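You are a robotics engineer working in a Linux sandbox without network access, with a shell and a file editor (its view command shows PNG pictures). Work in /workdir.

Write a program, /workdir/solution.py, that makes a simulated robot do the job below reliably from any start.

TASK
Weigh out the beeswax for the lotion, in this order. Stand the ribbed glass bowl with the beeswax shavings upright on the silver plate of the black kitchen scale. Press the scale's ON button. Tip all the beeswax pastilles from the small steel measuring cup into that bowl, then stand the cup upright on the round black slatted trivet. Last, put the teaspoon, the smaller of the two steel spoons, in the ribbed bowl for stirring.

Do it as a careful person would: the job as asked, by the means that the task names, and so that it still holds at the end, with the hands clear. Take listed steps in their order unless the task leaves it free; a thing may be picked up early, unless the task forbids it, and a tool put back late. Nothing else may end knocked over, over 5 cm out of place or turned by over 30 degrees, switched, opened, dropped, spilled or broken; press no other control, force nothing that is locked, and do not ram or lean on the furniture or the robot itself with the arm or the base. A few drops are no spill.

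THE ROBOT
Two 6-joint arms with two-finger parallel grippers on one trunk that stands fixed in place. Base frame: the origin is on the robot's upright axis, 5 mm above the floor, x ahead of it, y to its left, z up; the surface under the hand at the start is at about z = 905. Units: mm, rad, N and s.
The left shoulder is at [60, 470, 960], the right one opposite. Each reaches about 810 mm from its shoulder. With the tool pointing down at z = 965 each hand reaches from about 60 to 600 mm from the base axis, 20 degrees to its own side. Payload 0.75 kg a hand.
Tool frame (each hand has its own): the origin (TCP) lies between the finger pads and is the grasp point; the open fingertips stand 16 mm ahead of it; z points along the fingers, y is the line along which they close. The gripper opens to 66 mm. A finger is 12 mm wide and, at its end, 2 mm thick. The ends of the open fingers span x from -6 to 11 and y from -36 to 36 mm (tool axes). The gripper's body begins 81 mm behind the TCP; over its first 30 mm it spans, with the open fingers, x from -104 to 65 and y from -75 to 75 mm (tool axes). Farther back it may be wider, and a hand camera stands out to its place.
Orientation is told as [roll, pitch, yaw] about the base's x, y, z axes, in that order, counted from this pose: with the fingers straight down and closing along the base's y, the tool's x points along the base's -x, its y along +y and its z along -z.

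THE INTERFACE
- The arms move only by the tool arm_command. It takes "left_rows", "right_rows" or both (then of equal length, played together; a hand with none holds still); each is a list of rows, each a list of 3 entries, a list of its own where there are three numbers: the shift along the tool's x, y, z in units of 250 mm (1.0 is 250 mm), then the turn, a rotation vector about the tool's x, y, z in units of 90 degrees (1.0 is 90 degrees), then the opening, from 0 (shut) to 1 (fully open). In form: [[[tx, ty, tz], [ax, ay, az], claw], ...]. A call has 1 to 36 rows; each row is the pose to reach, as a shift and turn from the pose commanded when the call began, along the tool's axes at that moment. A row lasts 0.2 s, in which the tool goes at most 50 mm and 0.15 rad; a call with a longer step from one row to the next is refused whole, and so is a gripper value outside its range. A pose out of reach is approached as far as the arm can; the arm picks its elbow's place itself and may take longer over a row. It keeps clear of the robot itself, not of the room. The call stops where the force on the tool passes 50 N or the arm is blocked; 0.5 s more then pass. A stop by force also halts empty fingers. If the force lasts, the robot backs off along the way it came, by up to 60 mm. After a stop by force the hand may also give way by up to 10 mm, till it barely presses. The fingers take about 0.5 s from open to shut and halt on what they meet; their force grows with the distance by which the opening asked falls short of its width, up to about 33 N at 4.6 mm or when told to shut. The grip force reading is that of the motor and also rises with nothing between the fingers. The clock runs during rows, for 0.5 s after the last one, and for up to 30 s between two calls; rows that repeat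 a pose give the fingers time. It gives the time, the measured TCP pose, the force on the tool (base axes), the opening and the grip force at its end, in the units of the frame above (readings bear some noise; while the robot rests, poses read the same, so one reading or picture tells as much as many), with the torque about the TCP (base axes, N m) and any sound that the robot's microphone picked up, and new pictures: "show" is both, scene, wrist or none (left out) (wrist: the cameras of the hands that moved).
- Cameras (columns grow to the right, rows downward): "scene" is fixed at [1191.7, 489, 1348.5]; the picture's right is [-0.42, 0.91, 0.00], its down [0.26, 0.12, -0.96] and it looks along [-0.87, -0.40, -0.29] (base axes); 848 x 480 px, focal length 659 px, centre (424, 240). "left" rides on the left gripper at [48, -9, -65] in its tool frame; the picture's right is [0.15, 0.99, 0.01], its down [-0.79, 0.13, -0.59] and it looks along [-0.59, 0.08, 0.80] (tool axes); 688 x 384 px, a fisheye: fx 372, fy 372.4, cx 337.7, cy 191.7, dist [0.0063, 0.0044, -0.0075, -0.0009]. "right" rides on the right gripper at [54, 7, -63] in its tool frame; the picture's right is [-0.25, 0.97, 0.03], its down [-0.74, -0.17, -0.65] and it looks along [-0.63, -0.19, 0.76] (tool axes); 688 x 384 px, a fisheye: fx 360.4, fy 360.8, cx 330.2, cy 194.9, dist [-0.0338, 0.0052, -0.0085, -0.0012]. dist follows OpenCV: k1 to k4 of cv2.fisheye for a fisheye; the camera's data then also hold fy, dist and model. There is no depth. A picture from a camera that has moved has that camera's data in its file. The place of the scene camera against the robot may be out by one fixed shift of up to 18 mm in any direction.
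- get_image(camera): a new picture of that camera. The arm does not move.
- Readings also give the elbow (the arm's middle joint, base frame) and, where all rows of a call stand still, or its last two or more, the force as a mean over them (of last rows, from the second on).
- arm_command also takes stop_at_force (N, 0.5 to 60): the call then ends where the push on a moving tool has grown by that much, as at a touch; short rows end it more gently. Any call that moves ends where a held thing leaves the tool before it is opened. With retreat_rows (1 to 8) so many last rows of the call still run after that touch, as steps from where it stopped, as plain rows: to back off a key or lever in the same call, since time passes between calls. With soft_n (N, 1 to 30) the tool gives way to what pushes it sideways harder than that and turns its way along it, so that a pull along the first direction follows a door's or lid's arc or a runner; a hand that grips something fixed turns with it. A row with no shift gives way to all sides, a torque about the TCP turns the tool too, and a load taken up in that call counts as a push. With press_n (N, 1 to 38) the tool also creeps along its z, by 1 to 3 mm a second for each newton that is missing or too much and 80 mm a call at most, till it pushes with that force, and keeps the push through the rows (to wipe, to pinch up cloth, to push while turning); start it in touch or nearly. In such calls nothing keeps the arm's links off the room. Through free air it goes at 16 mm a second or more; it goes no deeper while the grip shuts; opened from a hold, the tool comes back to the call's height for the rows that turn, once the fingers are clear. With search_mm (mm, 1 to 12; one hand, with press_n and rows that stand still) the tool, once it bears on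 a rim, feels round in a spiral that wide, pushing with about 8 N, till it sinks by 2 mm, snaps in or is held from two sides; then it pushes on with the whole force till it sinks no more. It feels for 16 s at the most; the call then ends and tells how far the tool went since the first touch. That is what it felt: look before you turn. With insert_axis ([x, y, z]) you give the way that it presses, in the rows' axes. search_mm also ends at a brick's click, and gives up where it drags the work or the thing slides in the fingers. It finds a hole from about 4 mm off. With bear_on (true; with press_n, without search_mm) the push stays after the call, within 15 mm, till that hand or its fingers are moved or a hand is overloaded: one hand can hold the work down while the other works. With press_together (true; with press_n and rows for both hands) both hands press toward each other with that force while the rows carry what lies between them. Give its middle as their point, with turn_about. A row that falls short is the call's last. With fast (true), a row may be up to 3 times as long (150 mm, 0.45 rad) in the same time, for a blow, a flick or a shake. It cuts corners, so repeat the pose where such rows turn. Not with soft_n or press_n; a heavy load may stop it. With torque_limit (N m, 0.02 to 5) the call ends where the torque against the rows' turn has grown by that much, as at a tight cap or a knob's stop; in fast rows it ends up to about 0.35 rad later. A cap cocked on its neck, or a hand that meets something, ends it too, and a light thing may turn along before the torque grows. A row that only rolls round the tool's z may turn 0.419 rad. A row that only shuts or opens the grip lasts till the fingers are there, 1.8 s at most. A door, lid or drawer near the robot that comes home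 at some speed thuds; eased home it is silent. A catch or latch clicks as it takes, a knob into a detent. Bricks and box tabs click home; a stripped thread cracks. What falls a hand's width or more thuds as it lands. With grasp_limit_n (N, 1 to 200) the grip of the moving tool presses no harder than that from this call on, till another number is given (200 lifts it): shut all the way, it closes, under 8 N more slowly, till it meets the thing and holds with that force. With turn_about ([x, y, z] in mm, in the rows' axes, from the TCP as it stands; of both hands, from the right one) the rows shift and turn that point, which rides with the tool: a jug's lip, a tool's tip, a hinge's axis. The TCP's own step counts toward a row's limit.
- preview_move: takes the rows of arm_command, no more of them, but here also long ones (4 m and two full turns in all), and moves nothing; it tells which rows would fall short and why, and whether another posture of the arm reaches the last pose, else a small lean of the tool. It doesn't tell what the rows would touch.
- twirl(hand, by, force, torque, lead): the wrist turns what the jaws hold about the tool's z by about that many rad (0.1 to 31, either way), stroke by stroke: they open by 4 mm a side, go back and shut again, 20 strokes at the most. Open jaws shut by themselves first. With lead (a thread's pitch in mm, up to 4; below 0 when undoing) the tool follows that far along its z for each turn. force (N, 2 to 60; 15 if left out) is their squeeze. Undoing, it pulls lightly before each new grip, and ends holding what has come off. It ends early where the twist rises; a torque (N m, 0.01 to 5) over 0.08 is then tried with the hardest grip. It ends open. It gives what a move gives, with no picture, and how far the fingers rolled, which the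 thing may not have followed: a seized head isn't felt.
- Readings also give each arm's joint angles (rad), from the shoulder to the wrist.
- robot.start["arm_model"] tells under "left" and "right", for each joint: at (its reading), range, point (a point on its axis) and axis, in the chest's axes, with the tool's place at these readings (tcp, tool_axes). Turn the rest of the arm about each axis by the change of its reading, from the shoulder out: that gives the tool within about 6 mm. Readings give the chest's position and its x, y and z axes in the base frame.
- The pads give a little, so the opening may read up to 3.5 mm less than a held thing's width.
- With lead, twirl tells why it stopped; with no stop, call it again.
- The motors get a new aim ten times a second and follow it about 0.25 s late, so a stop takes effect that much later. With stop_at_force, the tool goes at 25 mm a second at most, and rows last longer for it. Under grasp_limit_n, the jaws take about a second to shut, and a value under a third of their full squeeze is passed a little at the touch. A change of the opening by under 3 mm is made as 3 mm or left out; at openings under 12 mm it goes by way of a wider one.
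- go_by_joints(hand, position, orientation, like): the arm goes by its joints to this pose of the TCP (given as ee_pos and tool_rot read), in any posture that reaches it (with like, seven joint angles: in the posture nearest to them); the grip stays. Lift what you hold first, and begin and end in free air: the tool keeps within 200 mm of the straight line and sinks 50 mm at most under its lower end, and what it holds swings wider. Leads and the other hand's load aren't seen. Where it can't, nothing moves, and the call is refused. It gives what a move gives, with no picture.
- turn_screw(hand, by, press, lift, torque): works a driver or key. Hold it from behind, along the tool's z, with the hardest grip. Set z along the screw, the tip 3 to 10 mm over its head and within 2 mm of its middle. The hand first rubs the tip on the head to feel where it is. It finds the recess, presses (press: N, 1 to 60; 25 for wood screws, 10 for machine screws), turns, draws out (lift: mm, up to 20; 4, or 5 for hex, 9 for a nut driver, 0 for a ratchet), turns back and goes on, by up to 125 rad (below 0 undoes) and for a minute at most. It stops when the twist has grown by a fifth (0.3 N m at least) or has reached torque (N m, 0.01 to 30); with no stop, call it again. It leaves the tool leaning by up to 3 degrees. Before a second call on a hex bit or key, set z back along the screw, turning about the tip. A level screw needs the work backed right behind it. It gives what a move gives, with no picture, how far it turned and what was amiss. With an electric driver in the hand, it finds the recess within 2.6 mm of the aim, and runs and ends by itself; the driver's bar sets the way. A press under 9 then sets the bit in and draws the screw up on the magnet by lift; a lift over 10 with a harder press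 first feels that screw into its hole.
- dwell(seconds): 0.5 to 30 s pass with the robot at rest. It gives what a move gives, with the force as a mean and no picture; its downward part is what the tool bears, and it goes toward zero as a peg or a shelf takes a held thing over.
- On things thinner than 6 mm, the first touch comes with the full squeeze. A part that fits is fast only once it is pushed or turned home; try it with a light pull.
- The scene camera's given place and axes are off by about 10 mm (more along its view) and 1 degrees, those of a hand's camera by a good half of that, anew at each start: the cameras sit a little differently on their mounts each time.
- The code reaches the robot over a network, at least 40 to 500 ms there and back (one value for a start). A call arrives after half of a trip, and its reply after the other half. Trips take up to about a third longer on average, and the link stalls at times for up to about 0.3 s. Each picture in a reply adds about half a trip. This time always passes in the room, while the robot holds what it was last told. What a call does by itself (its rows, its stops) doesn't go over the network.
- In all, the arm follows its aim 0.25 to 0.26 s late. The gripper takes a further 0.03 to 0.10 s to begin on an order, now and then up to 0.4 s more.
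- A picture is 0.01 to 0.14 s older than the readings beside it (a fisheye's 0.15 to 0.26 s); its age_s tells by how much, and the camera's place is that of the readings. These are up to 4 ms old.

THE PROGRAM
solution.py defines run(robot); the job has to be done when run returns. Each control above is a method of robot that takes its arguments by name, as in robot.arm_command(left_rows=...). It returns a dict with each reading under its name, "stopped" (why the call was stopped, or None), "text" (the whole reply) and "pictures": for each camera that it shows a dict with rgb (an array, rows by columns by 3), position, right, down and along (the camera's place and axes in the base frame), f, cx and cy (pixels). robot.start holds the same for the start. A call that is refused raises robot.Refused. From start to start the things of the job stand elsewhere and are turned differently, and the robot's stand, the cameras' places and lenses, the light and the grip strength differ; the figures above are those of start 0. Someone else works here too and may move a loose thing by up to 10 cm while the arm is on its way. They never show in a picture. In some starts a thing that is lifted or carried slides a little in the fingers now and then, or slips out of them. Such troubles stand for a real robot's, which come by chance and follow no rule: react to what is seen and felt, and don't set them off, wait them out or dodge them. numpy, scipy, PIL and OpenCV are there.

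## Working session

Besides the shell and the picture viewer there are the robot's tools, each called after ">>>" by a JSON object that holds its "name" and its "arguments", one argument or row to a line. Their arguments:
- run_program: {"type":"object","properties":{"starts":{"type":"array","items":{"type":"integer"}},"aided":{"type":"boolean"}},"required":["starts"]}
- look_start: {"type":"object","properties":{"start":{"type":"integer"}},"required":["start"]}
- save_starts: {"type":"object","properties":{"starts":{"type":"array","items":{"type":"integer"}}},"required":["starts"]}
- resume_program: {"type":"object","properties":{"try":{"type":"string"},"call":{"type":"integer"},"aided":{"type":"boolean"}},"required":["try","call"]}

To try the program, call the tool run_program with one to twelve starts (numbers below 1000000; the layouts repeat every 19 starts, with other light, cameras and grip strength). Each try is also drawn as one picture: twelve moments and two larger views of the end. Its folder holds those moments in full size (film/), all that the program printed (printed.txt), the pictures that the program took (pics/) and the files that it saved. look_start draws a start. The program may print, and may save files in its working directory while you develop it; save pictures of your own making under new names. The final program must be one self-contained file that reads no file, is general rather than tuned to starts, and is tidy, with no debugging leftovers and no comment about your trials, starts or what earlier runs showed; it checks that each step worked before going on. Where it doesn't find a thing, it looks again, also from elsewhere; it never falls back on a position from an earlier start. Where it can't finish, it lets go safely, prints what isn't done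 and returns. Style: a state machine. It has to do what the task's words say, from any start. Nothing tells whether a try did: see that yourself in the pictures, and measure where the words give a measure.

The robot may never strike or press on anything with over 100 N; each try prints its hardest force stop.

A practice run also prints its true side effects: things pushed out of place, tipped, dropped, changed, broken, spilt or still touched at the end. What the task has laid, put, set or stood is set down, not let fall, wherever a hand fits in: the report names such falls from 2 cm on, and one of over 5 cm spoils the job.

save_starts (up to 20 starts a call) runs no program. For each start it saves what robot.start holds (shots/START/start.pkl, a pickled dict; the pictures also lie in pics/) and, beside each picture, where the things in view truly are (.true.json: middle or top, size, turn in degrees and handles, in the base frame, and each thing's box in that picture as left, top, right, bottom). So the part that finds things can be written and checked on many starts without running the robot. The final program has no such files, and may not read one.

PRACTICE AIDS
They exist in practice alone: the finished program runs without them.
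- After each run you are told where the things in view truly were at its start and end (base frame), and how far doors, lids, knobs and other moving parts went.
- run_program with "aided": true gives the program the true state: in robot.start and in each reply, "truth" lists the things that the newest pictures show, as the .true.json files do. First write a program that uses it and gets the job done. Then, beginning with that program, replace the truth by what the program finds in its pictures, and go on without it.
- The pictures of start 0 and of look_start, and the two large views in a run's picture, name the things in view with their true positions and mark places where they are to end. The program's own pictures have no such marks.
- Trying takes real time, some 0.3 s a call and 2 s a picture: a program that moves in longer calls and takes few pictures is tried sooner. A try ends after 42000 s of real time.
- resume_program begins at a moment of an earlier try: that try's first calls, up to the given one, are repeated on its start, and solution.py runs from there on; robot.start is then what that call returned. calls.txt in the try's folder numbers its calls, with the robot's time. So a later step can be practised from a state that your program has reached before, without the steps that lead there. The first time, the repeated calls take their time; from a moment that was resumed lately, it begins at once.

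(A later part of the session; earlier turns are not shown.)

View /workdir/view/m.png

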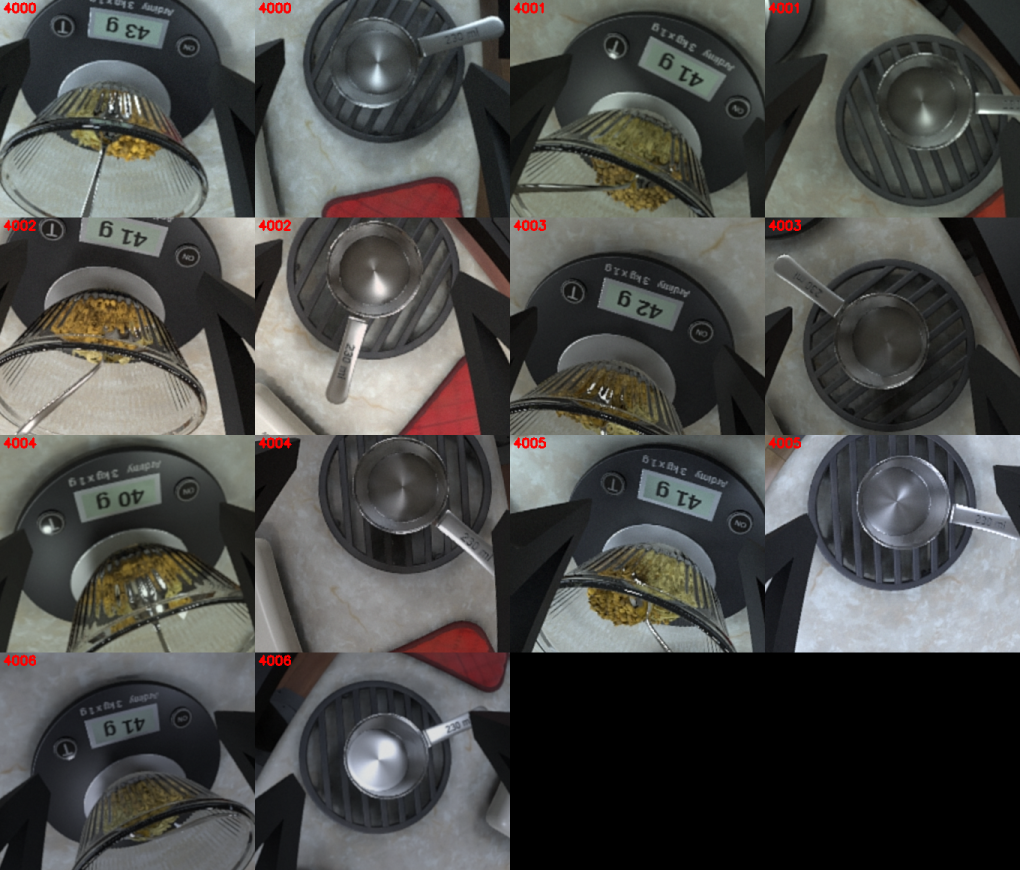

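>>> {"name": "run_program", "arguments": {
  "starts": [4007,4008,4009,4010,4011,4012,4013]
}}

```text
start 4007: the program ran to its end; ended at 568 s after 250 calls; force stops 0; side effects: none; picture: runs/032_start4007/film.png
truly, at the start (base frame, mm): ribbed glass bowl middle [427.0, -677.0, 961.0], turned -96.0 degrees; scale plate top [392.0, -245.0, 936.0], turned -102.0 degrees; scale power button middle [329.0, -184.0, 936.0], slid to -0.0 (shut 0.0, open 2.0); measuring cup middle [561.0, -487.0, 942.0], turned -126.0 degrees; trivet top [356.0, -474.0, 934.0], turned 130.0 degrees; teaspoon middle [281.0, -630.0, 923.0], turned -6.0 degrees; trivet middle [356.0, -474.0, 925.0], turned 130.0 degrees; scale tare button middle [310.0, -276.0, 936.0], slid to -0.0 (shut 0.0, open 2.0); kitchen scale middle [370.0, -241.0, 926.0], turned -102.0 degrees; coconut oil bowl middle [311.0, -748.0, 951.0], turned -96.0 degrees; coconut oil lump middle [302.0, -734.0, 929.0]; coconut oil lump middle [332.0, -760.0, 929.0]; coconut oil lump middle [293.0, -765.0, 927.0]; coconut oil lump middle [320.0, -774.0, 928.0]; lavender bottle cap middle [304.0, -839.0, 977.0], turned -52.0 degrees; hot plate dial middle [582.0, -204.0, 984.0], turned to 0.0 degrees (shut 0.0, open 165.0)
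truly, at the end (base frame, mm): ribbed glass bowl middle [391.0, -244.0, 981.0], turned -95.0 degrees; scale power button middle [329.0, -184.0, 936.0], slid to -0.0 (shut 0.0, open 2.0); measuring cup middle [325.0, -444.0, 960.0], turned 134.0 degrees; trivet top [356.0, -474.0, 934.0], turned 130.0 degrees; teaspoon middle [407.0, -235.0, 989.0], turned -150.0 degrees; trivet middle [356.0, -474.0, 925.0], turned 130.0 degrees; scale tare button middle [310.0, -276.0, 936.0], slid to -0.0 (shut 0.0, open 2.0); kitchen scale middle [370.0, -241.0, 926.0], turned -102.0 degrees; coconut oil bowl middle [311.0, -748.0, 951.0], turned -96.0 degrees; coconut oil lump middle [302.0, -734.0, 929.0]; coconut oil lump middle [332.0, -760.0, 929.0]; coconut oil lump middle [293.0, -765.0, 927.0]; coconut oil lump middle [320.0, -774.0, 928.0]; lavender bottle cap middle [304.0, -839.0, 977.0], turned -52.0 degrees; hot plate dial middle [582.0, -204.0, 984.0], turned to 0.0 degrees (shut 0.0, open 165.0)
truly, parts that move: scale power button slides from 0 (shut) to 2 (open) mm: -0 at the start, -0 to 1.5 on the way, -0 at the end; scale tare button slides from 0 (shut) to 2 (open) mm: -0 at the start, -0 to -0 on the way, -0 at the end; hot plate dial turns from 0 (shut) to 165 (open) degrees: 0 at the start, 0 to 0 on the way, 0 at the end; top island chest drawer slides from 0 (shut) to 475 (open) mm: 0 at the start, 0 to 0 on the way, 0 at the end; second island chest drawer slides from 0 (shut) to 475 (open) mm: 0 at the start, 0 to 0 on the way, 0 at the end; left island cupboard door turns from 0 (shut) to 108 (open) degrees: 0 at the start, 0 to 0 on the way, 0 at the end
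The job is done.

start 4008: the program ran to its end; ended at 588 s after 299 calls; force stops 0; side effects: none; picture: runs/032_start4008/film.png
truly, at the start (base frame, mm): ribbed glass bowl middle [531.0, -173.0, 950.0], turned -91.0 degrees; scale plate top [466.0, -14.0, 925.0], turned -93.0 degrees; scale power button middle [394.0, 37.0, 925.0], slid to -0.0 (shut 0.0, open 2.0); measuring cup middle [651.0, 131.0, 931.0], turned 78.0 degrees; trivet top [419.0, 241.0, 923.0], turned 5.0 degrees; teaspoon middle [335.0, -239.0, 912.0], turned 84.0 degrees; tea tree bottle cap middle [486.0, -390.0, 966.0], turned -114.0 degrees; pot holder middle [438.0, 451.0, 911.0], turned -97.0 degrees; lavender bottle cap middle [464.0, -335.0, 966.0], turned -73.0 degrees; tea tree oil bottle middle [486.0, -390.0, 937.0], turned -114.0 degrees; spoon middle [393.0, -644.0, 914.0], turned 54.0 degrees; coconut oil bowl middle [422.0, -254.0, 940.0], turned -91.0 degrees; coconut oil lump middle [445.0, -264.0, 918.0]; coconut oil lump middle [412.0, -241.0, 918.0]; trivet middle [419.0, 241.0, 914.0], turned 5.0 degrees; timer dial middle [507.0, -695.0, 953.0], turned to 0.0 degrees (shut 0.0, open 355.0)
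truly, at the end (base frame, mm): ribbed glass bowl middle [466.0, -14.0, 970.0], turned -61.0 degrees; scale plate top [466.0, -14.0, 925.0], turned -93.0 degrees; scale power button middle [394.0, 37.0, 925.0], slid to -0.0 (shut 0.0, open 2.0); measuring cup middle [439.0, 201.0, 949.0], turned -58.0 degrees; trivet top [419.0, 241.0, 923.0], turned 5.0 degrees; teaspoon middle [480.0, -14.0, 990.0], turned -177.0 degrees; tea tree bottle cap middle [486.0, -390.0, 966.0], turned -114.0 degrees; lavender bottle cap middle [464.0, -335.0, 966.0], turned -73.0 degrees; pot holder middle [438.0, 451.0, 911.0], turned -97.0 degrees; tea tree oil bottle middle [486.0, -390.0, 937.0], turned -114.0 degrees; lavender oil bottle middle [464.0, -335.0, 937.0], turned -73.0 degrees; spoon middle [393.0, -644.0, 914.0], turned 54.0 degrees; coconut oil bowl middle [424.0, -254.0, 940.0], turned -92.0 degrees; coconut oil lump middle [435.0, -280.0, 917.0]; coconut oil lump middle [447.0, -264.0, 918.0]; coconut oil lump middle [414.0, -241.0, 918.0]
truly, parts that move: scale power button slides from 0 (shut) to 2 (open) mm: -0 at the start, -0 to 1.5 on the way, -0 at the end; timer dial turns from 0 (shut) to 355 (open) degrees: 0 at the start, 0 to 0 on the way, 0 at the end; hot plate dial turns from 0 (shut) to 165 (open) degrees: 0 at the start, 0 to 0 on the way, 0 at the end; scale tare button slides from 0 (shut) to 2 (open) mm: -0 at the start, -0 to -0 on the way, -0 at the end; top island chest drawer slides from 0 (shut) to 475 (open) mm: 0 at the start, 0 to 0 on the way, 0 at the end
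The job is done.

start 4009: the program ran to its end; ended at 563 s after 302 calls; force stops 0; side effects: none; picture: runs/032_start4009/film.png
truly, at the start (base frame, mm): ribbed glass bowl middle [513.0, -118.0, 950.0], turned -86.0 degrees; scale plate top [456.0, 38.0, 924.0], turned -101.0 degrees; scale power button middle [393.0, 98.0, 924.0], slid to -0.0 (shut 0.0, open 2.0); measuring cup middle [672.0, 136.0, 931.0], turned 80.0 degrees; trivet top [379.0, 246.0, 923.0], turned 101.0 degrees; teaspoon middle [367.0, -95.0, 912.0], turned 10.0 degrees; pot holder middle [382.0, 483.0, 911.0], turned -111.0 degrees; spoon middle [423.0, -598.0, 914.0], turned 110.0 degrees; tea tree bottle cap middle [463.0, -327.0, 965.0], turned -95.0 degrees; lavender bottle cap middle [462.0, -286.0, 965.0], turned -67.0 degrees; trivet middle [379.0, 246.0, 914.0], turned 101.0 degrees; hot plate dial middle [577.0, 376.0, 972.0], turned to 0.0 degrees (shut 0.0, open 165.0); timer dial middle [540.0, -640.0, 952.0], turned to 0.0 degrees (shut 0.0, open 355.0); coconut oil bowl middle [412.0, -209.0, 939.0], turned -86.0 degrees; coconut oil lump middle [436.0, -217.0, 917.0]; kitchen timer middle [540.0, -640.0, 922.0], turned -101.0 degrees
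truly, at the end (base frame, mm): ribbed glass bowl middle [451.0, 32.0, 969.0], turned -34.0 degrees; scale plate top [456.0, 38.0, 924.0], turned -101.0 degrees; scale power button middle [393.0, 98.0, 924.0], slid to -0.0 (shut 0.0, open 2.0); measuring cup middle [358.0, 281.0, 949.0], turned 127.0 degrees; trivet top [380.0, 245.0, 923.0], turned 101.0 degrees; teaspoon middle [455.0, 49.0, 978.0], turned -109.0 degrees; pot holder middle [382.0, 483.0, 911.0], turned -111.0 degrees; tea tree bottle cap middle [463.0, -327.0, 965.0], turned -95.0 degrees; spoon middle [423.0, -598.0, 914.0], turned 110.0 degrees; lavender bottle cap middle [462.0, -286.0, 965.0], turned -67.0 degrees; hot plate dial middle [577.0, 376.0, 972.0], turned to 0.0 degrees (shut 0.0, open 165.0); trivet middle [380.0, 245.0, 914.0], turned 101.0 degrees; timer dial middle [540.0, -640.0, 952.0], turned to 0.0 degrees (shut 0.0, open 355.0); coconut oil bowl middle [412.0, -209.0, 939.0], turned -86.0 degrees; coconut oil lump middle [426.0, -233.0, 916.0]; coconut oil lump middle [436.0, -217.0, 917.0]
truly, parts that move: scale power button slides from 0 (shut) to 2 (open) mm: -0 at the start, -0 to 0.7 on the way, -0 at the end; hot plate dial turns from 0 (shut) to 165 (open) degrees: 0 at the start, 0 to 0 on the way, 0 at the end; timer dial turns from 0 (shut) to 355 (open) degrees: 0 at the start, 0 to 0 on the way, 0 at the end; scale tare button slides from 0 (shut) to 2 (open) mm: -0 at the start, -0 to -0 on the way, -0 at the end; top island chest drawer slides from 0 (shut) to 475 (open) mm: 0 at the start, 0 to 0 on the way, 0 at the end
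The job is done.

start 4010: the program ran to its end; ended at 588 s after 309 calls; force stops 0; side effects: none; picture: runs/032_start4010/film.png
truly, at the start (base frame, mm): ribbed glass bowl middle [503.0, -168.0, 961.0], turned -87.0 degrees; scale plate top [449.0, 4.0, 936.0], turned -96.0 degrees; scale power button middle [381.0, 58.0, 935.0], slid to -0.0 (shut 0.0, open 2.0); measuring cup middle [615.0, 91.0, 942.0], turned -174.0 degrees; trivet top [359.0, 238.0, 934.0], turned 6.0 degrees; teaspoon middle [340.0, -131.0, 923.0], turned -168.0 degrees; tea tree bottle cap middle [432.0, -398.0, 977.0], turned -112.0 degrees; pot holder middle [378.0, 514.0, 922.0], turned -89.0 degrees; tea tree oil bottle middle [432.0, -398.0, 948.0], turned -112.0 degrees; lavender bottle cap middle [448.0, -334.0, 977.0], turned -68.0 degrees; spoon middle [406.0, -652.0, 925.0], turned 57.0 degrees; coconut oil bowl middle [400.0, -256.0, 950.0], turned -87.0 degrees; trivet middle [359.0, 238.0, 925.0], turned 6.0 degrees; coconut oil lump middle [423.0, -265.0, 929.0]; coconut oil lump middle [389.0, -244.0, 929.0]; shea butter bowl middle [542.0, -314.0, 950.0], turned -77.0 degrees
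truly, at the end (base frame, mm): ribbed glass bowl middle [450.0, 10.0, 980.0], turned -51.0 degrees; scale plate top [449.0, 4.0, 936.0], turned -96.0 degrees; scale power button middle [381.0, 58.0, 935.0], slid to -0.0 (shut 0.0, open 2.0); measuring cup middle [351.0, 275.0, 960.0], turned 99.0 degrees; trivet top [359.0, 238.0, 934.0], turned 6.0 degrees; teaspoon middle [460.0, 33.0, 994.0], turned -106.0 degrees; tea tree bottle cap middle [432.0, -398.0, 977.0], turned -112.0 degrees; pot holder middle [378.0, 514.0, 922.0], turned -89.0 degrees; tea tree oil bottle middle [432.0, -398.0, 948.0], turned -112.0 degrees; lavender bottle cap middle [448.0, -334.0, 977.0], turned -68.0 degrees; lavender oil bottle middle [448.0, -334.0, 948.0], turned -68.0 degrees; spoon middle [406.0, -652.0, 925.0], turned 57.0 degrees; coconut oil bowl middle [400.0, -256.0, 950.0], turned -87.0 degrees; coconut oil lump middle [413.0, -281.0, 928.0]; coconut oil lump middle [423.0, -265.0, 929.0]; trivet middle [359.0, 238.0, 925.0], turned 6.0 degrees
truly, parts that move: scale power button slides from 0 (shut) to 2 (open) mm: -0 at the start, -0 to 0.9 on the way, -0 at the end; timer dial turns from 0 (shut) to 355 (open) degrees: 0 at the start, 0 to 0 on the way, 0 at the end; hot plate dial turns from 0 (shut) to 165 (open) degrees: 0 at the start, 0 to 0 on the way, 0 at the end; scale tare button slides from 0 (shut) to 2 (open) mm: -0 at the start, -0 to -0 on the way, -0 at the end; top island chest drawer slides from 0 (shut) to 475 (open) mm: 0 at the start, 0 to 0 on the way, 0 at the end
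The job is done.

start 4011: the program ran to its end; ended at 665 s after 334 calls; force stops 0; side effects: none; picture: runs/032_start4011/film.png
truly, at the start (base frame, mm): ribbed glass bowl middle [491.0, -103.0, 965.0], turned -92.0 degrees; scale plate top [432.0, 312.0, 940.0], turned -104.0 degrees; scale power button middle [372.0, 376.0, 939.0], slid to -0.0 (shut 0.0, open 2.0); measuring cup middle [687.0, 162.0, 946.0], turned 86.0 degrees; trivet top [422.0, 71.0, 938.0], turned -178.0 degrees; teaspoon middle [352.0, -67.0, 927.0], turned 10.0 degrees; spoon middle [353.0, -577.0, 929.0], turned 61.0 degrees; tea tree bottle cap middle [417.0, -321.0, 981.0], turned -104.0 degrees; pot holder middle [434.0, 552.0, 926.0], turned -97.0 degrees; tea tree oil bottle middle [417.0, -321.0, 952.0], turned -104.0 degrees; scale tare button middle [349.0, 285.0, 939.0], slid to -0.0 (shut 0.0, open 2.0); timer dial middle [463.0, -624.0, 968.0], turned to 0.0 degrees (shut 0.0, open 355.0); kitchen scale middle [411.0, 317.0, 930.0], turned -104.0 degrees; lavender bottle cap middle [423.0, -264.0, 981.0], turned -73.0 degrees; kitchen timer middle [463.0, -624.0, 937.0], turned -107.0 degrees; lavender oil bottle middle [423.0, -264.0, 952.0], turned -73.0 degrees
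truly, at the end (base frame, mm): ribbed glass bowl middle [435.0, 311.0, 984.0], turned -84.0 degrees; scale plate top [432.0, 312.0, 940.0], turned -104.0 degrees; scale power button middle [372.0, 376.0, 939.0], slid to -0.0 (shut 0.0, open 2.0); measuring cup middle [401.0, 105.0, 964.0], turned 123.0 degrees; trivet top [423.0, 71.0, 938.0], turned -178.0 degrees; teaspoon middle [419.0, 319.0, 995.0], turned -33.0 degrees; tea tree bottle cap middle [417.0, -321.0, 981.0], turned -104.0 degrees; spoon middle [353.0, -577.0, 929.0], turned 61.0 degrees; pot holder middle [434.0, 552.0, 926.0], turned -97.0 degrees; tea tree oil bottle middle [417.0, -321.0, 952.0], turned -104.0 degrees; scale tare button middle [349.0, 285.0, 939.0], slid to -0.0 (shut 0.0, open 2.0); lavender bottle cap middle [423.0, -264.0, 981.0], turned -73.0 degrees; timer dial middle [463.0, -624.0, 968.0], turned to 0.0 degrees (shut 0.0, open 355.0); kitchen scale middle [411.0, 317.0, 930.0], turned -104.0 degrees; kitchen timer middle [463.0, -624.0, 937.0], turned -107.0 degrees; lavender oil bottle middle [423.0, -264.0, 952.0], turned -73.0 degrees
truly, parts that move: scale power button slides from 0 (shut) to 2 (open) mm: -0 at the start, -0 to 1 on the way, -0 at the end; scale tare button slides from 0 (shut) to 2 (open) mm: -0 at the start, -0 to -0 on the way, -0 at the end; timer dial turns from 0 (shut) to 355 (open) degrees: 0 at the start, 0 to 0 on the way, 0 at the end; hot plate dial turns from 0 (shut) to 165 (open) degrees: 0 at the start, 0 to 0 on the way, 0 at the end; top island chest drawer slides from 0 (shut) to 475 (open) mm: 0 at the start, 0 to 0 on the way, 0 at the end
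The job is done.

start 4012: the program ran to its end; ended at 639 s after 293 calls; force stops 0; side effects: none; picture: runs/032_start4012/film.png
truly, at the start (base frame, mm): ribbed glass bowl middle [456.0, -53.0, 947.0], turned -89.0 degrees; scale plate top [366.0, 319.0, 921.0], turned -103.0 degrees; scale power button middle [304.0, 381.0, 921.0], slid to -0.0 (shut 0.0, open 2.0); measuring cup middle [630.0, 30.0, 928.0], turned -103.0 degrees; trivet top [369.0, 106.0, 920.0], turned 8.0 degrees; teaspoon middle [308.0, -29.0, 909.0], turned 16.0 degrees; spoon middle [345.0, -544.0, 910.0], turned 38.0 degrees; tea tree bottle cap middle [353.0, -273.0, 962.0], turned -134.0 degrees; timer dial middle [457.0, -576.0, 949.0], turned to 0.0 degrees (shut 0.0, open 355.0); kitchen scale middle [344.0, 324.0, 911.0], turned -103.0 degrees; scale tare button middle [283.0, 290.0, 921.0], slid to -0.0 (shut 0.0, open 2.0); kitchen timer middle [457.0, -576.0, 919.0], turned -104.0 degrees; pot holder middle [347.0, 644.0, 908.0], turned -89.0 degrees; tea tree oil bottle middle [353.0, -273.0, 933.0], turned -134.0 degrees; hot plate dial middle [544.0, 437.0, 969.0], turned to 0.0 degrees (shut 0.0, open 165.0); lotion jar lid middle [551.0, -479.0, 949.0], turned -111.0 degrees
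truly, at the end (base frame, mm): ribbed glass bowl middle [365.0, 318.0, 966.0], turned -83.0 degrees; scale power button middle [305.0, 381.0, 921.0], slid to -0.0 (shut 0.0, open 2.0); measuring cup middle [330.0, 124.0, 946.0], turned 149.0 degrees; trivet top [369.0, 106.0, 920.0], turned 8.0 degrees; teaspoon middle [347.0, 321.0, 974.0], turned -12.0 degrees; spoon middle [345.0, -544.0, 910.0], turned 38.0 degrees; tea tree bottle cap middle [353.0, -273.0, 962.0], turned -134.0 degrees; timer dial middle [457.0, -576.0, 949.0], turned to 0.0 degrees (shut 0.0, open 355.0); kitchen scale middle [344.0, 324.0, 911.0], turned -103.0 degrees; hot plate dial middle [544.0, 437.0, 969.0], turned to 0.0 degrees (shut 0.0, open 165.0); kitchen timer middle [457.0, -576.0, 919.0], turned -104.0 degrees; tea tree oil bottle middle [353.0, -273.0, 933.0], turned -134.0 degrees; pot holder middle [347.0, 644.0, 908.0], turned -89.0 degrees; lotion jar lid middle [551.0, -479.0, 949.0], turned -111.0 degrees; lavender bottle cap middle [397.0, -218.0, 962.0], turned -70.0 degrees; lotion jar middle [551.0, -479.0, 927.0], turned -111.0 degrees
truly, parts that move: scale power button slides from 0 (shut) to 2 (open) mm: -0 at the start, -0 to 1.3 on the way, -0 at the end; timer dial turns from 0 (shut) to 355 (open) degrees: 0 at the start, 0 to 0 on the way, 0 at the end; scale tare button slides from 0 (shut) to 2 (open) mm: -0 at the start, -0 to -0 on the way, -0 at the end; hot plate dial turns from 0 (shut) to 165 (open) degrees: 0 at the start, 0 to 0 on the way, 0 at the end; left beater turns from 0 (shut) to 360 (open) degrees: 0 at the start, 0 to 0 on the way, 0 at the end
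The job is done.

start 4013: the program ran to its end; ended at 722 s after 321 calls; force stops 0; side effects: none; picture: runs/032_start4013/film.png
truly, at the start (base frame, mm): ribbed glass bowl middle [523.0, -1.0, 965.0], turned -86.0 degrees; scale plate top [401.0, 370.0, 939.0], turned -70.0 degrees; scale power button middle [315.0, 389.0, 939.0], slid to -0.0 (shut 0.0, open 2.0); measuring cup middle [670.0, 235.0, 946.0], turned -172.0 degrees; trivet top [433.0, 161.0, 938.0], turned 150.0 degrees; teaspoon middle [375.0, 21.0, 927.0], turned -159.0 degrees; kitchen scale middle [380.0, 363.0, 930.0], turned -70.0 degrees; spoon middle [435.0, -487.0, 929.0], turned 101.0 degrees; scale tare button middle [348.0, 301.0, 939.0], slid to -0.0 (shut 0.0, open 2.0); pot holder middle [401.0, 601.0, 926.0], turned -72.0 degrees; timer dial middle [550.0, -523.0, 968.0], turned to 0.0 degrees (shut 0.0, open 355.0); hot plate dial middle [587.0, 493.0, 987.0], turned to 0.0 degrees (shut 0.0, open 165.0); kitchen timer middle [550.0, -523.0, 937.0], turned -101.0 degrees; lavender bottle cap middle [444.0, -182.0, 981.0], turned -93.0 degrees; tea tree bottle cap middle [487.0, -203.0, 981.0], turned -83.0 degrees; lavender oil bottle middle [444.0, -182.0, 952.0], turned -93.0 degrees
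truly, at the end (base frame, mm): ribbed glass bowl middle [402.0, 374.0, 984.0], turned -71.0 degrees; scale plate top [401.0, 370.0, 939.0], turned -70.0 degrees; scale power button middle [315.0, 389.0, 939.0], slid to -0.0 (shut 0.0, open 2.0); measuring cup middle [434.0, 202.0, 964.0], turned 87.0 degrees; trivet top [433.0, 161.0, 938.0], turned 150.0 degrees; teaspoon middle [396.0, 391.0, 993.0], turned -69.0 degrees; kitchen scale middle [380.0, 363.0, 930.0], turned -70.0 degrees; spoon middle [435.0, -487.0, 929.0], turned 101.0 degrees; scale tare button middle [348.0, 301.0, 939.0], slid to -0.0 (shut 0.0, open 2.0); pot holder middle [401.0, 601.0, 926.0], turned -72.0 degrees; timer dial middle [550.0, -523.0, 968.0], turned to 0.0 degrees (shut 0.0, open 355.0); hot plate dial middle [587.0, 493.0, 987.0], turned to 0.0 degrees (shut 0.0, open 165.0); kitchen timer middle [550.0, -523.0, 937.0], turned -101.0 degrees; lavender bottle cap middle [444.0, -182.0, 981.0], turned -93.0 degrees; tea tree bottle cap middle [487.0, -203.0, 981.0], turned -83.0 degrees; lavender oil bottle middle [444.0, -182.0, 952.0], turned -93.0 degrees
truly, parts that move: scale power button slides from 0 (shut) to 2 (open) mm: -0 at the start, -0 to 1.5 on the way, -0 at the end; scale tare button slides from 0 (shut) to 2 (open) mm: -0 at the start, -0 to -0 on the way, -0 at the end; timer dial turns from 0 (shut) to 355 (open) degrees: 0 at the start, 0 to 0 on the way, 0 at the end; hot plate dial turns from 0 (shut) to 165 (open) degrees: 0 at the start, 0 to 0 on the way, 0 at the end
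The job is done.
```

```bash
cd /workdir && ls && cat dev/ends.py && python dev/ends.py 032 && cmp solution.py dev/final_v2.py && wc -l solution.py
```

```text
__pycache__
dev
pics
runs
shots
solution.py
start0
view
import sys,glob,cv2,numpy as np
tiles=[]
for d in sorted(glob.glob('/workdir/runs/%s*'%sys.argv[1])):
    p=[f for f in sorted(glob.glob(d+'/pics/*.png')) if 'scene' not in f][-2:]
    for f in p:
        im=cv2.imread(f)[40:330,170:510].copy()
        cv2.putText(im,d.split('start')[-1],(4,16),0,0.55,(0,0,255),2); tiles.append(im)
while len(tiles)%4: tiles.append(0*tiles[0])
cv2.imwrite('/workdir/view/m.png',np.vstack([np.hstack(tiles[i:i+4]) for i in range(0,len(tiles),4)]))
1798 solution.py
```

View /workdir/view/m.png

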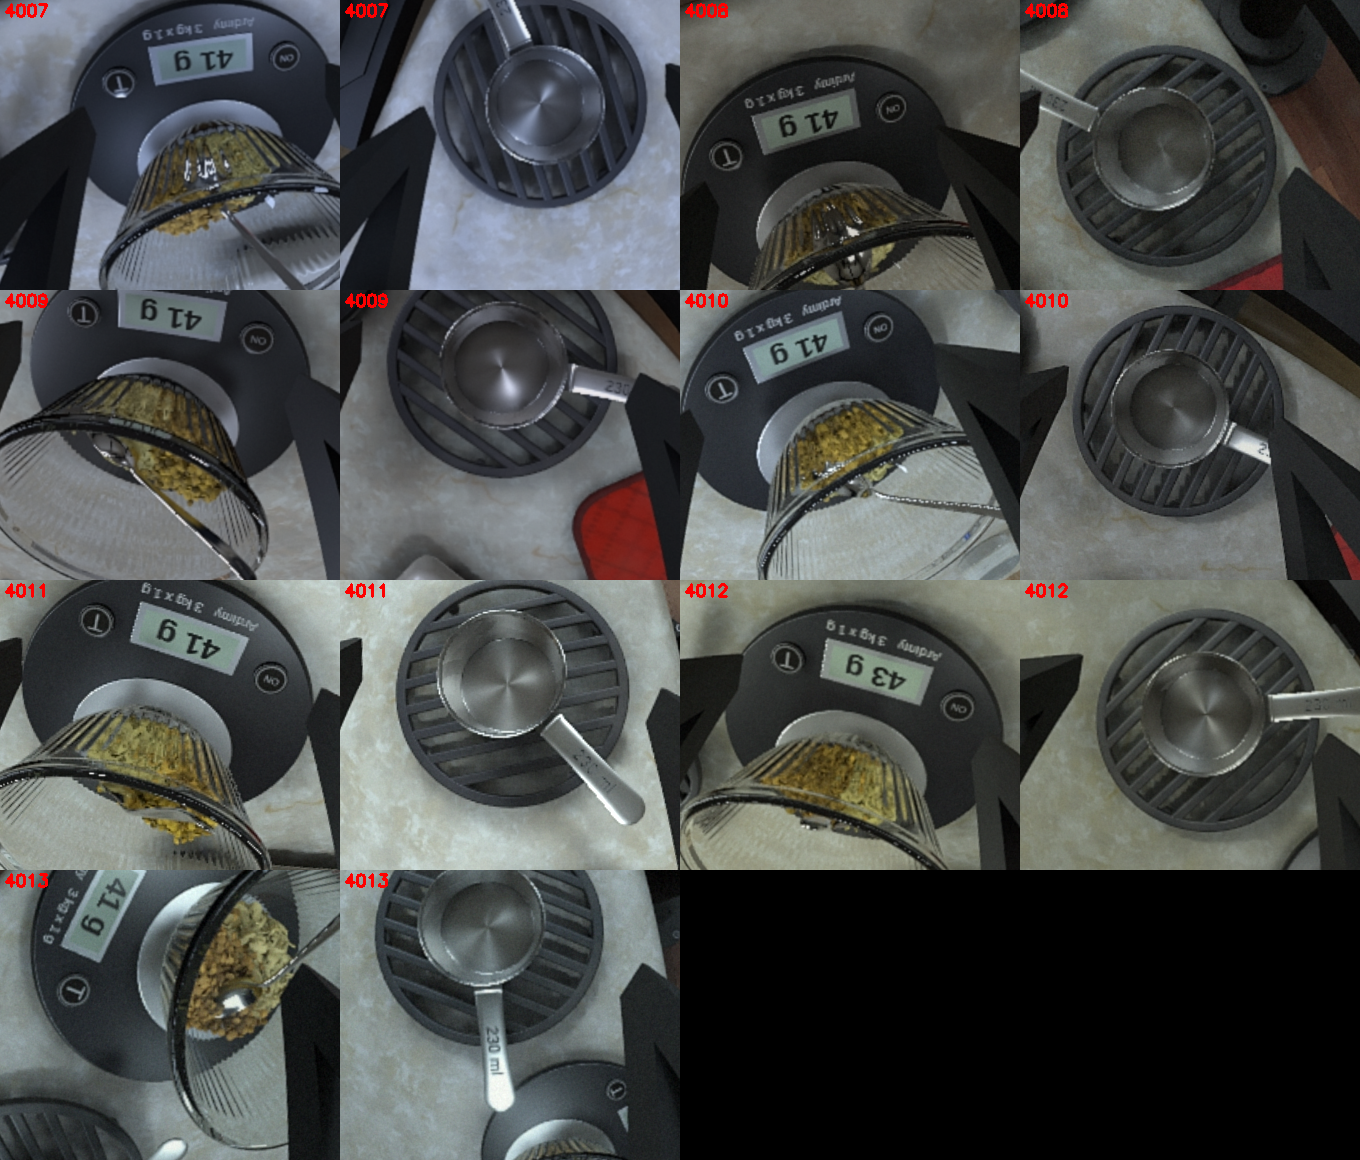

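```bash
cd /workdir && ls runs | tail -16; d=$(ls -d runs/032*4013); ls $d; cat $d/printed.txt; ls $d/pics | wc -l; ls $d/pics | tr '\n' ' '; head -5 $d/calls.txt | cut -c1-250
```

```text
030_start3003
030_start3004
031_start4000
031_start4001
031_start4002
031_start4003
031_start4004
031_start4005
031_start4006
032_start4007
032_start4008
032_start4009
032_start4010
032_start4011
032_start4012
032_start4013
calls.txt
film
film.png
pics
printed.txt
solution.py
The job is done.
158
000_left.json 000_left.png 000_right.json 000_right.png 000_scene.json 000_scene.png 004_left.json 004_left.png 008_left.json 008_left.png 011_left.json 011_left.png 015_left.json 015_left.png 019_left.json 019_left.png 022_left.json 022_left.png 026_left.json 026_left.png 030_left.json 030_left.png 036_right.json 036_right.png 040_right.json 040_right.png 043_right.json 043_right.png 047_right.json 047_right.png 051_right.json 051_right.png 054_right.json 054_right.png 058_right.json 058_right.png 062_right.json 062_right.png 066_right.json 066_right.png 070_right.json 070_right.png 075_left.json 075_left.png 080_left.json 080_left.png 084_left.json 084_left.png 088_left.json 088_left.png 092_left.json 092_left.png 093_scene.json 093_scene.png 096_left.json 096_left.png 104_left.json 104_left.png 113_left.json 113_left.png 115_left.json 115_left.png 123_left.json 123_left.png 124_scene.json 124_scene.png 139_left.json 139_left.png 143_left.json 143_left.png 147_left.json 147_left.png 165_left.json 165_left.png 169_left.json 169_left.png 170_scene.json 170_scene.png 173_left.json 173_left.png 176_left.json 176_left.png 177_scene.json 177_scene.png 180_left.json 180_left.png 185_left.json 185_left.png 194_left.json 194_left.png 201_left.json 201_left.png 202_scene.json 202_scene.png 207_left.json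 207_left.png 213_left.json 213_left.png 214_scene.json 214_scene.png 229_left.json 229_left.png 232_left.json 232_left.png 235_left.json 235_left.png 236_scene.json 236_scene.png 239_left.json 239_left.png 242_left.json 242_left.png 243_scene.json 243_scene.png 246_left.json 246_left.png 253_left.json 253_left.png 262_left.json 262_left.png 267_left.json 267_left.png 268_scene.json 268_scene.png 273_left.json 273_left.png 279_left.json 279_left.png 280_scene.json 280_scene.png 292_left.json 292_left.png 296_left.json 296_left.png 299_left.json 299_left.png 302_left.json 302_left.png 303_scene.json 303_scene.png 307_left.json 307_left.png 312_left.json 312_left.png 321_left.json 321_left.png 325_left.json 325_left.png 326_scene.json 326_scene.png 347_left.json 347_left.png 350_left.json 350_left.png 353_left.json 353_left.png 356_left.json 356_left.png 1 0.9 s go_by_joints
2 3.6 s arm_command
3 4.6 s arm_command
4 5.0 s get_image
5 7.5 s arm_command
```

```bash
cd /workdir && d=$(ls -d runs/032*4013) && python - <<EOF
import cv2,numpy as np,glob
d='$d'
ns=[169,176,185,194,201,207,213,229,232,235,242,253,262,267,273,279,292,296,299,302]
t=[]
for n in ns:
    im=cv2.imread('%s/pics/%03d_left.png'%(d,n)); im=cv2.resize(im,(400,223),interpolation=cv2.INTER_AREA)
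    cv2.putText(im,str(n),(4,16),0,0.55,(0,0,255),2); t.append(im)
cv2.imwrite('view/m.png',np.vstack([np.hstack(t[i:i+4]) for i in range(0,len(t),4)]))
EOF
```

```text
(no output)
```

View /workdir/view/m.png

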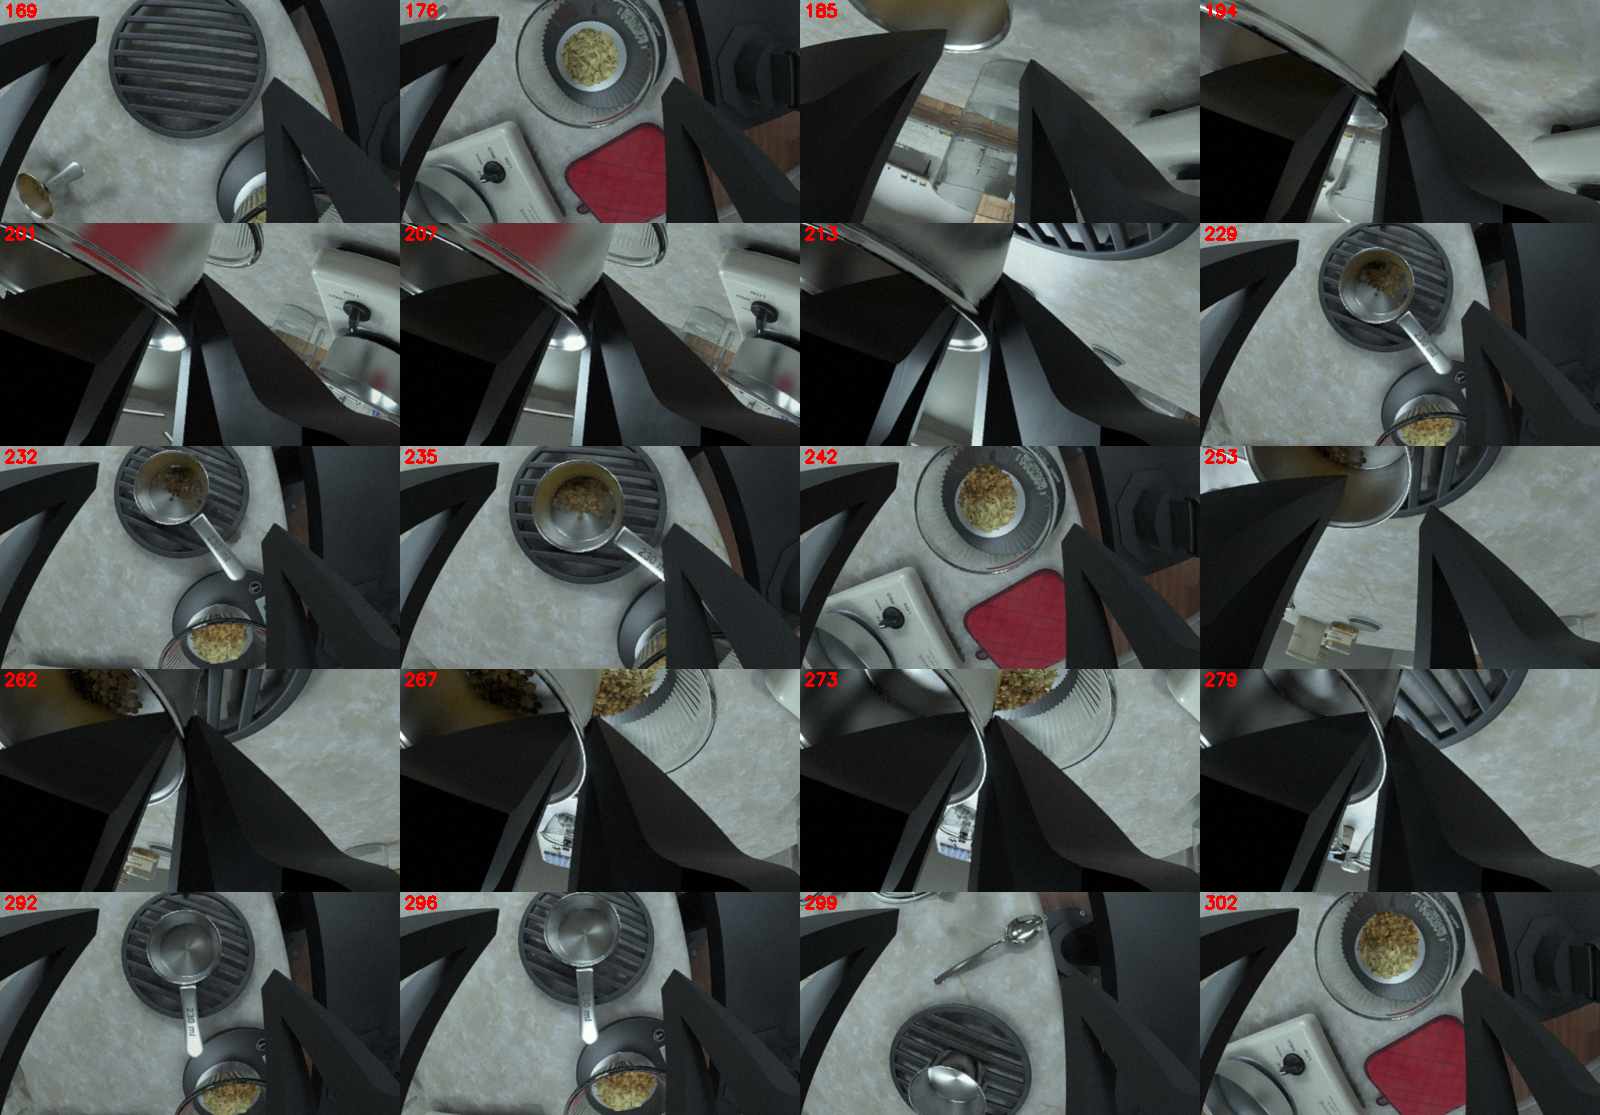

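```bash
cd /workdir && ls dev dev/src && wc -l dev/src/* && grep -n "^def \|^class \|    def " solution.py
```

```text
dev:
a0.txt
a1.txt
aid.py
aid_eyes.py
build.sh
build_aided.sh
ca.py
cache
cam0.py
core0.py
d0.txt
d1.txt
dry.py
dsum.py
e1.py
e10.py
e2.py
e3.py
e4.py
e5.py
e6.py
e7.py
e8.py
e9.py
ed.py
ends.py
final.sh
final_v1.py
final_v2.py
mkcache.py
mont.py
p1.py
p2.py
p3.py
p4.py
p5.py
p6.py
p6s.py
par.sh
q1.py
q10.py
q11.py
q12.py
q2.py
q3.py
q4.py
q5.py
q6.py
q7.py
q8.py
q9.py
r1.py
r10.py
r11.py
r12.py
r2.py
r20.py
r21.py
r22.py
r23.py
r24.py
r25.py
r3.py
r4.py
r5.py
r6.py
r7.py
r8.py
r9.py
rooms.pkl
rp.py
show.py
show2.py
sm.sh
spy.py
src
src_bak1
src_bak2
src_bak3
st.py
t1.py
t10.py
t11.py
t12.py
t13.py
t14.py
t15.py
t16.py
t17.py
t18.py
t19.py
t2.py
t20.py
t21.py
t22.py
t3.py
t4.py
t5.py
t6.py
t7.py
t8.py
t9.py
tc.py
tr.py
un.py
wrap.py

dev/src:
a_base.py
b_arm.py
c_view.py
d_calib.py
e_room.py
f_find.py
g_plan.py
h_eyes.py
i_job.py
  129 dev/src/a_base.py
  251 dev/src/b_arm.py
  149 dev/src/c_view.py
  123 dev/src/d_calib.py
  118 dev/src/e_room.py
  183 dev/src/f_find.py
  308 dev/src/g_plan.py
  207 dev/src/h_eyes.py
  330 dev/src/i_job.py
 1798 total
28:class Retry(Exception):
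34:def unit(v):
38:def norm(v):
42:def wrap(angle):
46:def bearing(v):
50:def heading(angle):
55:def around(count):
59:def shift(v):
67:def turn(axis, angle):
77:def twist(move, rotvec):
83:def inverse(pose):
87:def place_of(pose):
91:def carry(pose, points):
96:def rotvec_between(a, b):
100:def between(a, b, fractions):
106:def eased(steps):
113:def tool_pose(point, azimuth, tilt, roll=0.0):
118:def camera_pose(picture):
125:def grid(*axes):
144:def finger_corners(gap, sign):
148:def hand_points(gap):
154:class Arm:
165:    def __init__(self, robot, side):
187:    def start_afresh(self):
193:    def frames(self, q):
203:    def forward(self, q):
206:    def solve(self, poses):
219:    def slack(self, poses):
224:    def weight_torques(self, q):
236:    def joint_error(self, torques):
239:    def read(self, reply):
240:        def get(name):
251:    def joints(self):
255:    def pose(self):
260:    def target(self):
265:    def lag(self):
269:    def aim_for(self, motors):
275:    def anchor(self):
290:    def take(self, reply):
297:    def play(self, path, opening=None, hold=0):
322:    def follow(self, poses, **options):
330:    def line(self, pose, step=20.0, grip=np.eye(4), **options):
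336:    def raised(self, q, floor):
345:    def travel(self, pose, floor):
347:        def way(start, end):
359:    def settle(self, tolerance=1.5, rounds=4):
370:    def come_to_rest(self):
377:    def set_opening(self, opening):
387:def blur(image, sigma):
391:def sample(image, pixels, outside="nearest"):
395:def edge_field(gray):
402:class View:
405:    def __init__(self, picture, arm=None):
423:    def locate(self):
429:    def mask_fingers(self):
441:    def eye(self):
444:    def tones(self):
459:    def pyramid(self):
464:    def cues(self, pixels, sigma=SHARP):
469:    def spread(self, angle):
472:    def local_pixels(self, points):
482:    def local_rays(self, pixels):
492:    def pixels(self, points):
495:    def sees(self, points):
498:    def trust(self, points):
503:class Plan:
509:    def __init__(self, view, middle, reach, cell):
522:    def point(self, cells):
526:def erode(mask, size):
532:class Calibration:
543:    def __init__(self, arms, counter=905.0):
549:    def find_fingers(self, views):
584:    def outline_misfit(self, arm, mount):
588:    def add(self, view):
621:    def apply(self, values):
628:    def misfit(self, values):
641:    def update(self, views):
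656:class Vessel:
695:def ring(radius, height, count):
709:class Ground:
717:    def __init__(self, views, room):
736:    def cells(self, points):
739:    def inland(self, points):
743:    def clearance(self, points):
750:class Room:
759:    def clearance(self, points, without=()):
777:class Mark:
786:def oval(weight, middle, radii, count=48):
792:def strip(weight, stations, count=14):
800:def spoon_look(size):
833:def close_look(name, pose, view):
847:def blend(look, scores):
853:def overlay(views, middle, reach, cell):
864:def search(views, look, middle, reach, yaws, count):
872:    def fit(mark, plan, yaw):
893:def likeness(views, look, poses, sigma=SHARP):
912:def refine(views, look, pose, spread, pivot=np.zeros(3)):
918:    def moved(steps):
934:def find(views, kind, middle, reach, count=3, last_yaw=None):
970:def cheapest(options, what):
978:def short_of(value, wanted, least):
983:def strain(arm, tools, load=0.0):
993:def clutter(room, points, margin=25):
998:def open_space(room, name, points):
1004:def crowding(room, tools, gap, without=()):
1013:def lifted(arm, poses, height, draw=0.2, aside=0.0):
1019:def rim_grips(vessel, most_slant):
1036:def spoon_grips():
1045:def stand_cost(arm, room, name, poses, grips):
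1053:def hover_options(arm, tool):
1060:def stand_options(arm, room, name, support, grip):
1069:def rest_options(arm, room, name, goal, grip, first_grip):
1080:def pour_poses(arm, bowl, grip, way, tilt):
1098:def pour_options(arm, room, grip, leans=LEANS, like=None):
1120:def spoon_options(arm, room, grip, slopes=SPOON_SLOPES):
1131:def crept(grip, angle):
1136:def onward_cost(arm, room, name, target, grip):
1148:def grips_for(name, most_slant):
1152:def choose_grip(arms, room, name, target):
1167:def choose_relay(arms, room, name, target):
1191:def inland_options(arm, room, name, grip):
1203:def carry_options(arm, room, name, grip, goal):
1233:def press_options(arm, room):
1242:def look_options(arm, room, point, distance, wish, like=None):
1280:class Eyes:
1283:    def __init__(self, robot, arms, room):
1289:    def park(self):
1294:    def move(self, arm, pose):
1300:    def snap(self, arm, opening=None):
1304:    def overview(self):
1307:    def look(self, point, arm=None, distance=235, wish=-Z):
1314:    def sweep(self, arm):
1322:    def survey(self):
1339:    def discover(self, name, views):
1359:    def standing(self, views, kind, levels, middle, reach, **options):
1364:    def spot(self, name, view):
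1366:        def credit(pose):
1383:    def sight(self, name, slant=0.5):
1387:    def locate(self, name, arm=None, distance=235, wish=None, focus=None):
1398:    def locate_pair(self, name, support):
1404:    def confirm(self, name, arm, grip):
1416:    def is_under(self, name, arm):
1421:    def watch(self, name, arm=None):
1426:    def has_moved(self, name):
1434:    def grip_on(self, name, arm, guesses):
1445:    def scale_is_on(self):
1452:    def cup_is_empty(self):
1458:    def spoon_is_in_bowl(self):
1471:class State(Enum):
1504:class Hold:
1512:class Job:
1515:    def __init__(self, robot):
1525:    def run(self):
1538:    def next_part(self, otherwise=State.REVIEW):
1541:    def recover(self, state):
1551:    def withdraw(self):
1559:    def survey(self):
1563:    def take_bowl(self):
1567:    def stand_bowl(self):
1570:    def check_bowl(self):
1574:    def switch_on(self):
1593:    def take_cup(self):
1599:    def pour(self):
1616:    def take_empty_cup(self):
1620:    def stand_cup(self):
1623:    def check_cup(self):
1628:    def take_teaspoon(self):
1632:    def lay_teaspoon(self):
1643:    def check_teaspoon(self):
1647:    def review(self):
1655:    def take(self, name, target):
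1676:    def approach(self, arm, name, grip, opening):
1685:    def grasp(self, arm, name, grip):
1710:    def check_hold(self):
1718:    def convey(self, goal):
1728:    def bring_over(self, goal):
1730:        def resting():
1738:    def set_down(self, goal, margin=6):
1749:    def let_go(self):
1758:    def put_back(self):
1762:    def swing_back(self):
1769:    def set_down_here(self):
1775:    def stand_on(self, support):
1786:    def offset(self, name, support):
1789:    def stands_on(self, name, support, tolerance):
1797:def run(robot):
```

```bash
cd /workdir && d=$(ls -d runs/032*4013) && sed -n 178,282p $d/calls.txt | tr '\n' ';'; ls $d/film
```

```text
178 404.3 s get_image;179 407.6 s arm_command;180 412.4 s arm_command;181 415.4 s arm_command;182 416.4 s arm_command;183 416.7 s get_image;184 417.5 s get_image;185 420.4 s arm_command;186 421.4 s arm_command;187 422.5 s arm_command;188 424.2 s arm_command;189 425.6 s arm_command;190 427.2 s arm_command;191 428.6 s arm_command;192 430.0 s arm_command;193 431.3 s arm_command;194 433.3 s arm_command;195 435.8 s arm_command;196 443.7 s arm_command;197 446.0 s arm_command;198 446.4 s get_image;199 450.1 s arm_command;200 451.2 s arm_command;201 451.5 s get_image;202 455.5 s arm_command;203 456.6 s arm_command;204 456.9 s get_image;205 458.1 s get_image;206 467.4 s arm_command;207 468.5 s arm_command;208 468.9 s get_image;209 478.8 s arm_command;210 479.8 s arm_command;211 480.1 s get_image;212 481.4 s get_image;213 488.2 s arm_command;214 489.2 s arm_command;215 489.5 s get_image;216 492.1 s arm_command;217 495.0 s arm_command;218 496.1 s arm_command;219 497.2 s arm_command;220 498.8 s arm_command;221 499.9 s arm_command;222 500.2 s get_image;223 503.0 s arm_command;224 504.0 s arm_command;225 505.1 s arm_command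;226 506.8 s arm_command;227 508.2 s arm_command;228 510.2 s arm_command;229 511.3 s arm_command;230 511.6 s get_image;231 516.3 s arm_command;232 520.7 s arm_command;233 522.2 s arm_command;234 523.3 s arm_command;235 523.6 s get_image;236 524.4 s get_image;237 533.4 s arm_command;238 541.4 s arm_command;239 543.1 s arm_command;240 544.1 s arm_command;241 544.5 s get_image;242 547.5 s arm_command;243 552.0 s arm_command;244 555.0 s arm_command;245 556.1 s arm_command;246 556.4 s get_image;247 557.2 s get_image;248 559.8 s arm_command;249 560.8 s arm_command;250 562.4 s arm_command;251 564.0 s arm_command;252 565.4 s arm_command;253 566.8 s arm_command;254 568.9 s arm_command;255 571.2 s arm_command;256 573.7 s arm_command;257 581.0 s arm_command;258 583.3 s arm_command;259 583.6 s get_image;260 587.3 s arm_command;261 588.4 s arm_command;262 588.8 s get_image;263 593.5 s arm_command;264 594.5 s arm_command;265 594.9 s get_image;266 600.4 s arm_command;267 601.5 s arm_command;268 601.8 s get_image;269 603.0 s get_image;270 611.6 s arm_command;271 616.0 s arm_command;272 617.0 s arm_command;273 617.3 s get_image;274 619.7 s arm_command;275 623.4 s arm_command;276 625.0 s arm_command;277 626.1 s arm_command;278 626.5 s get_image;279 629.3 s arm_command;280 630.3 s arm_command;281 631.4 s arm_command;282 632.8 s arm_command;00_0s.png
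01_25s.png
02_63s.png
03_124s.png
04_174s.png
05_213s.png
06_295s.png
07_361s.png
08_418s.png
09_507s.png
10_636s.png
11_722s.png
```

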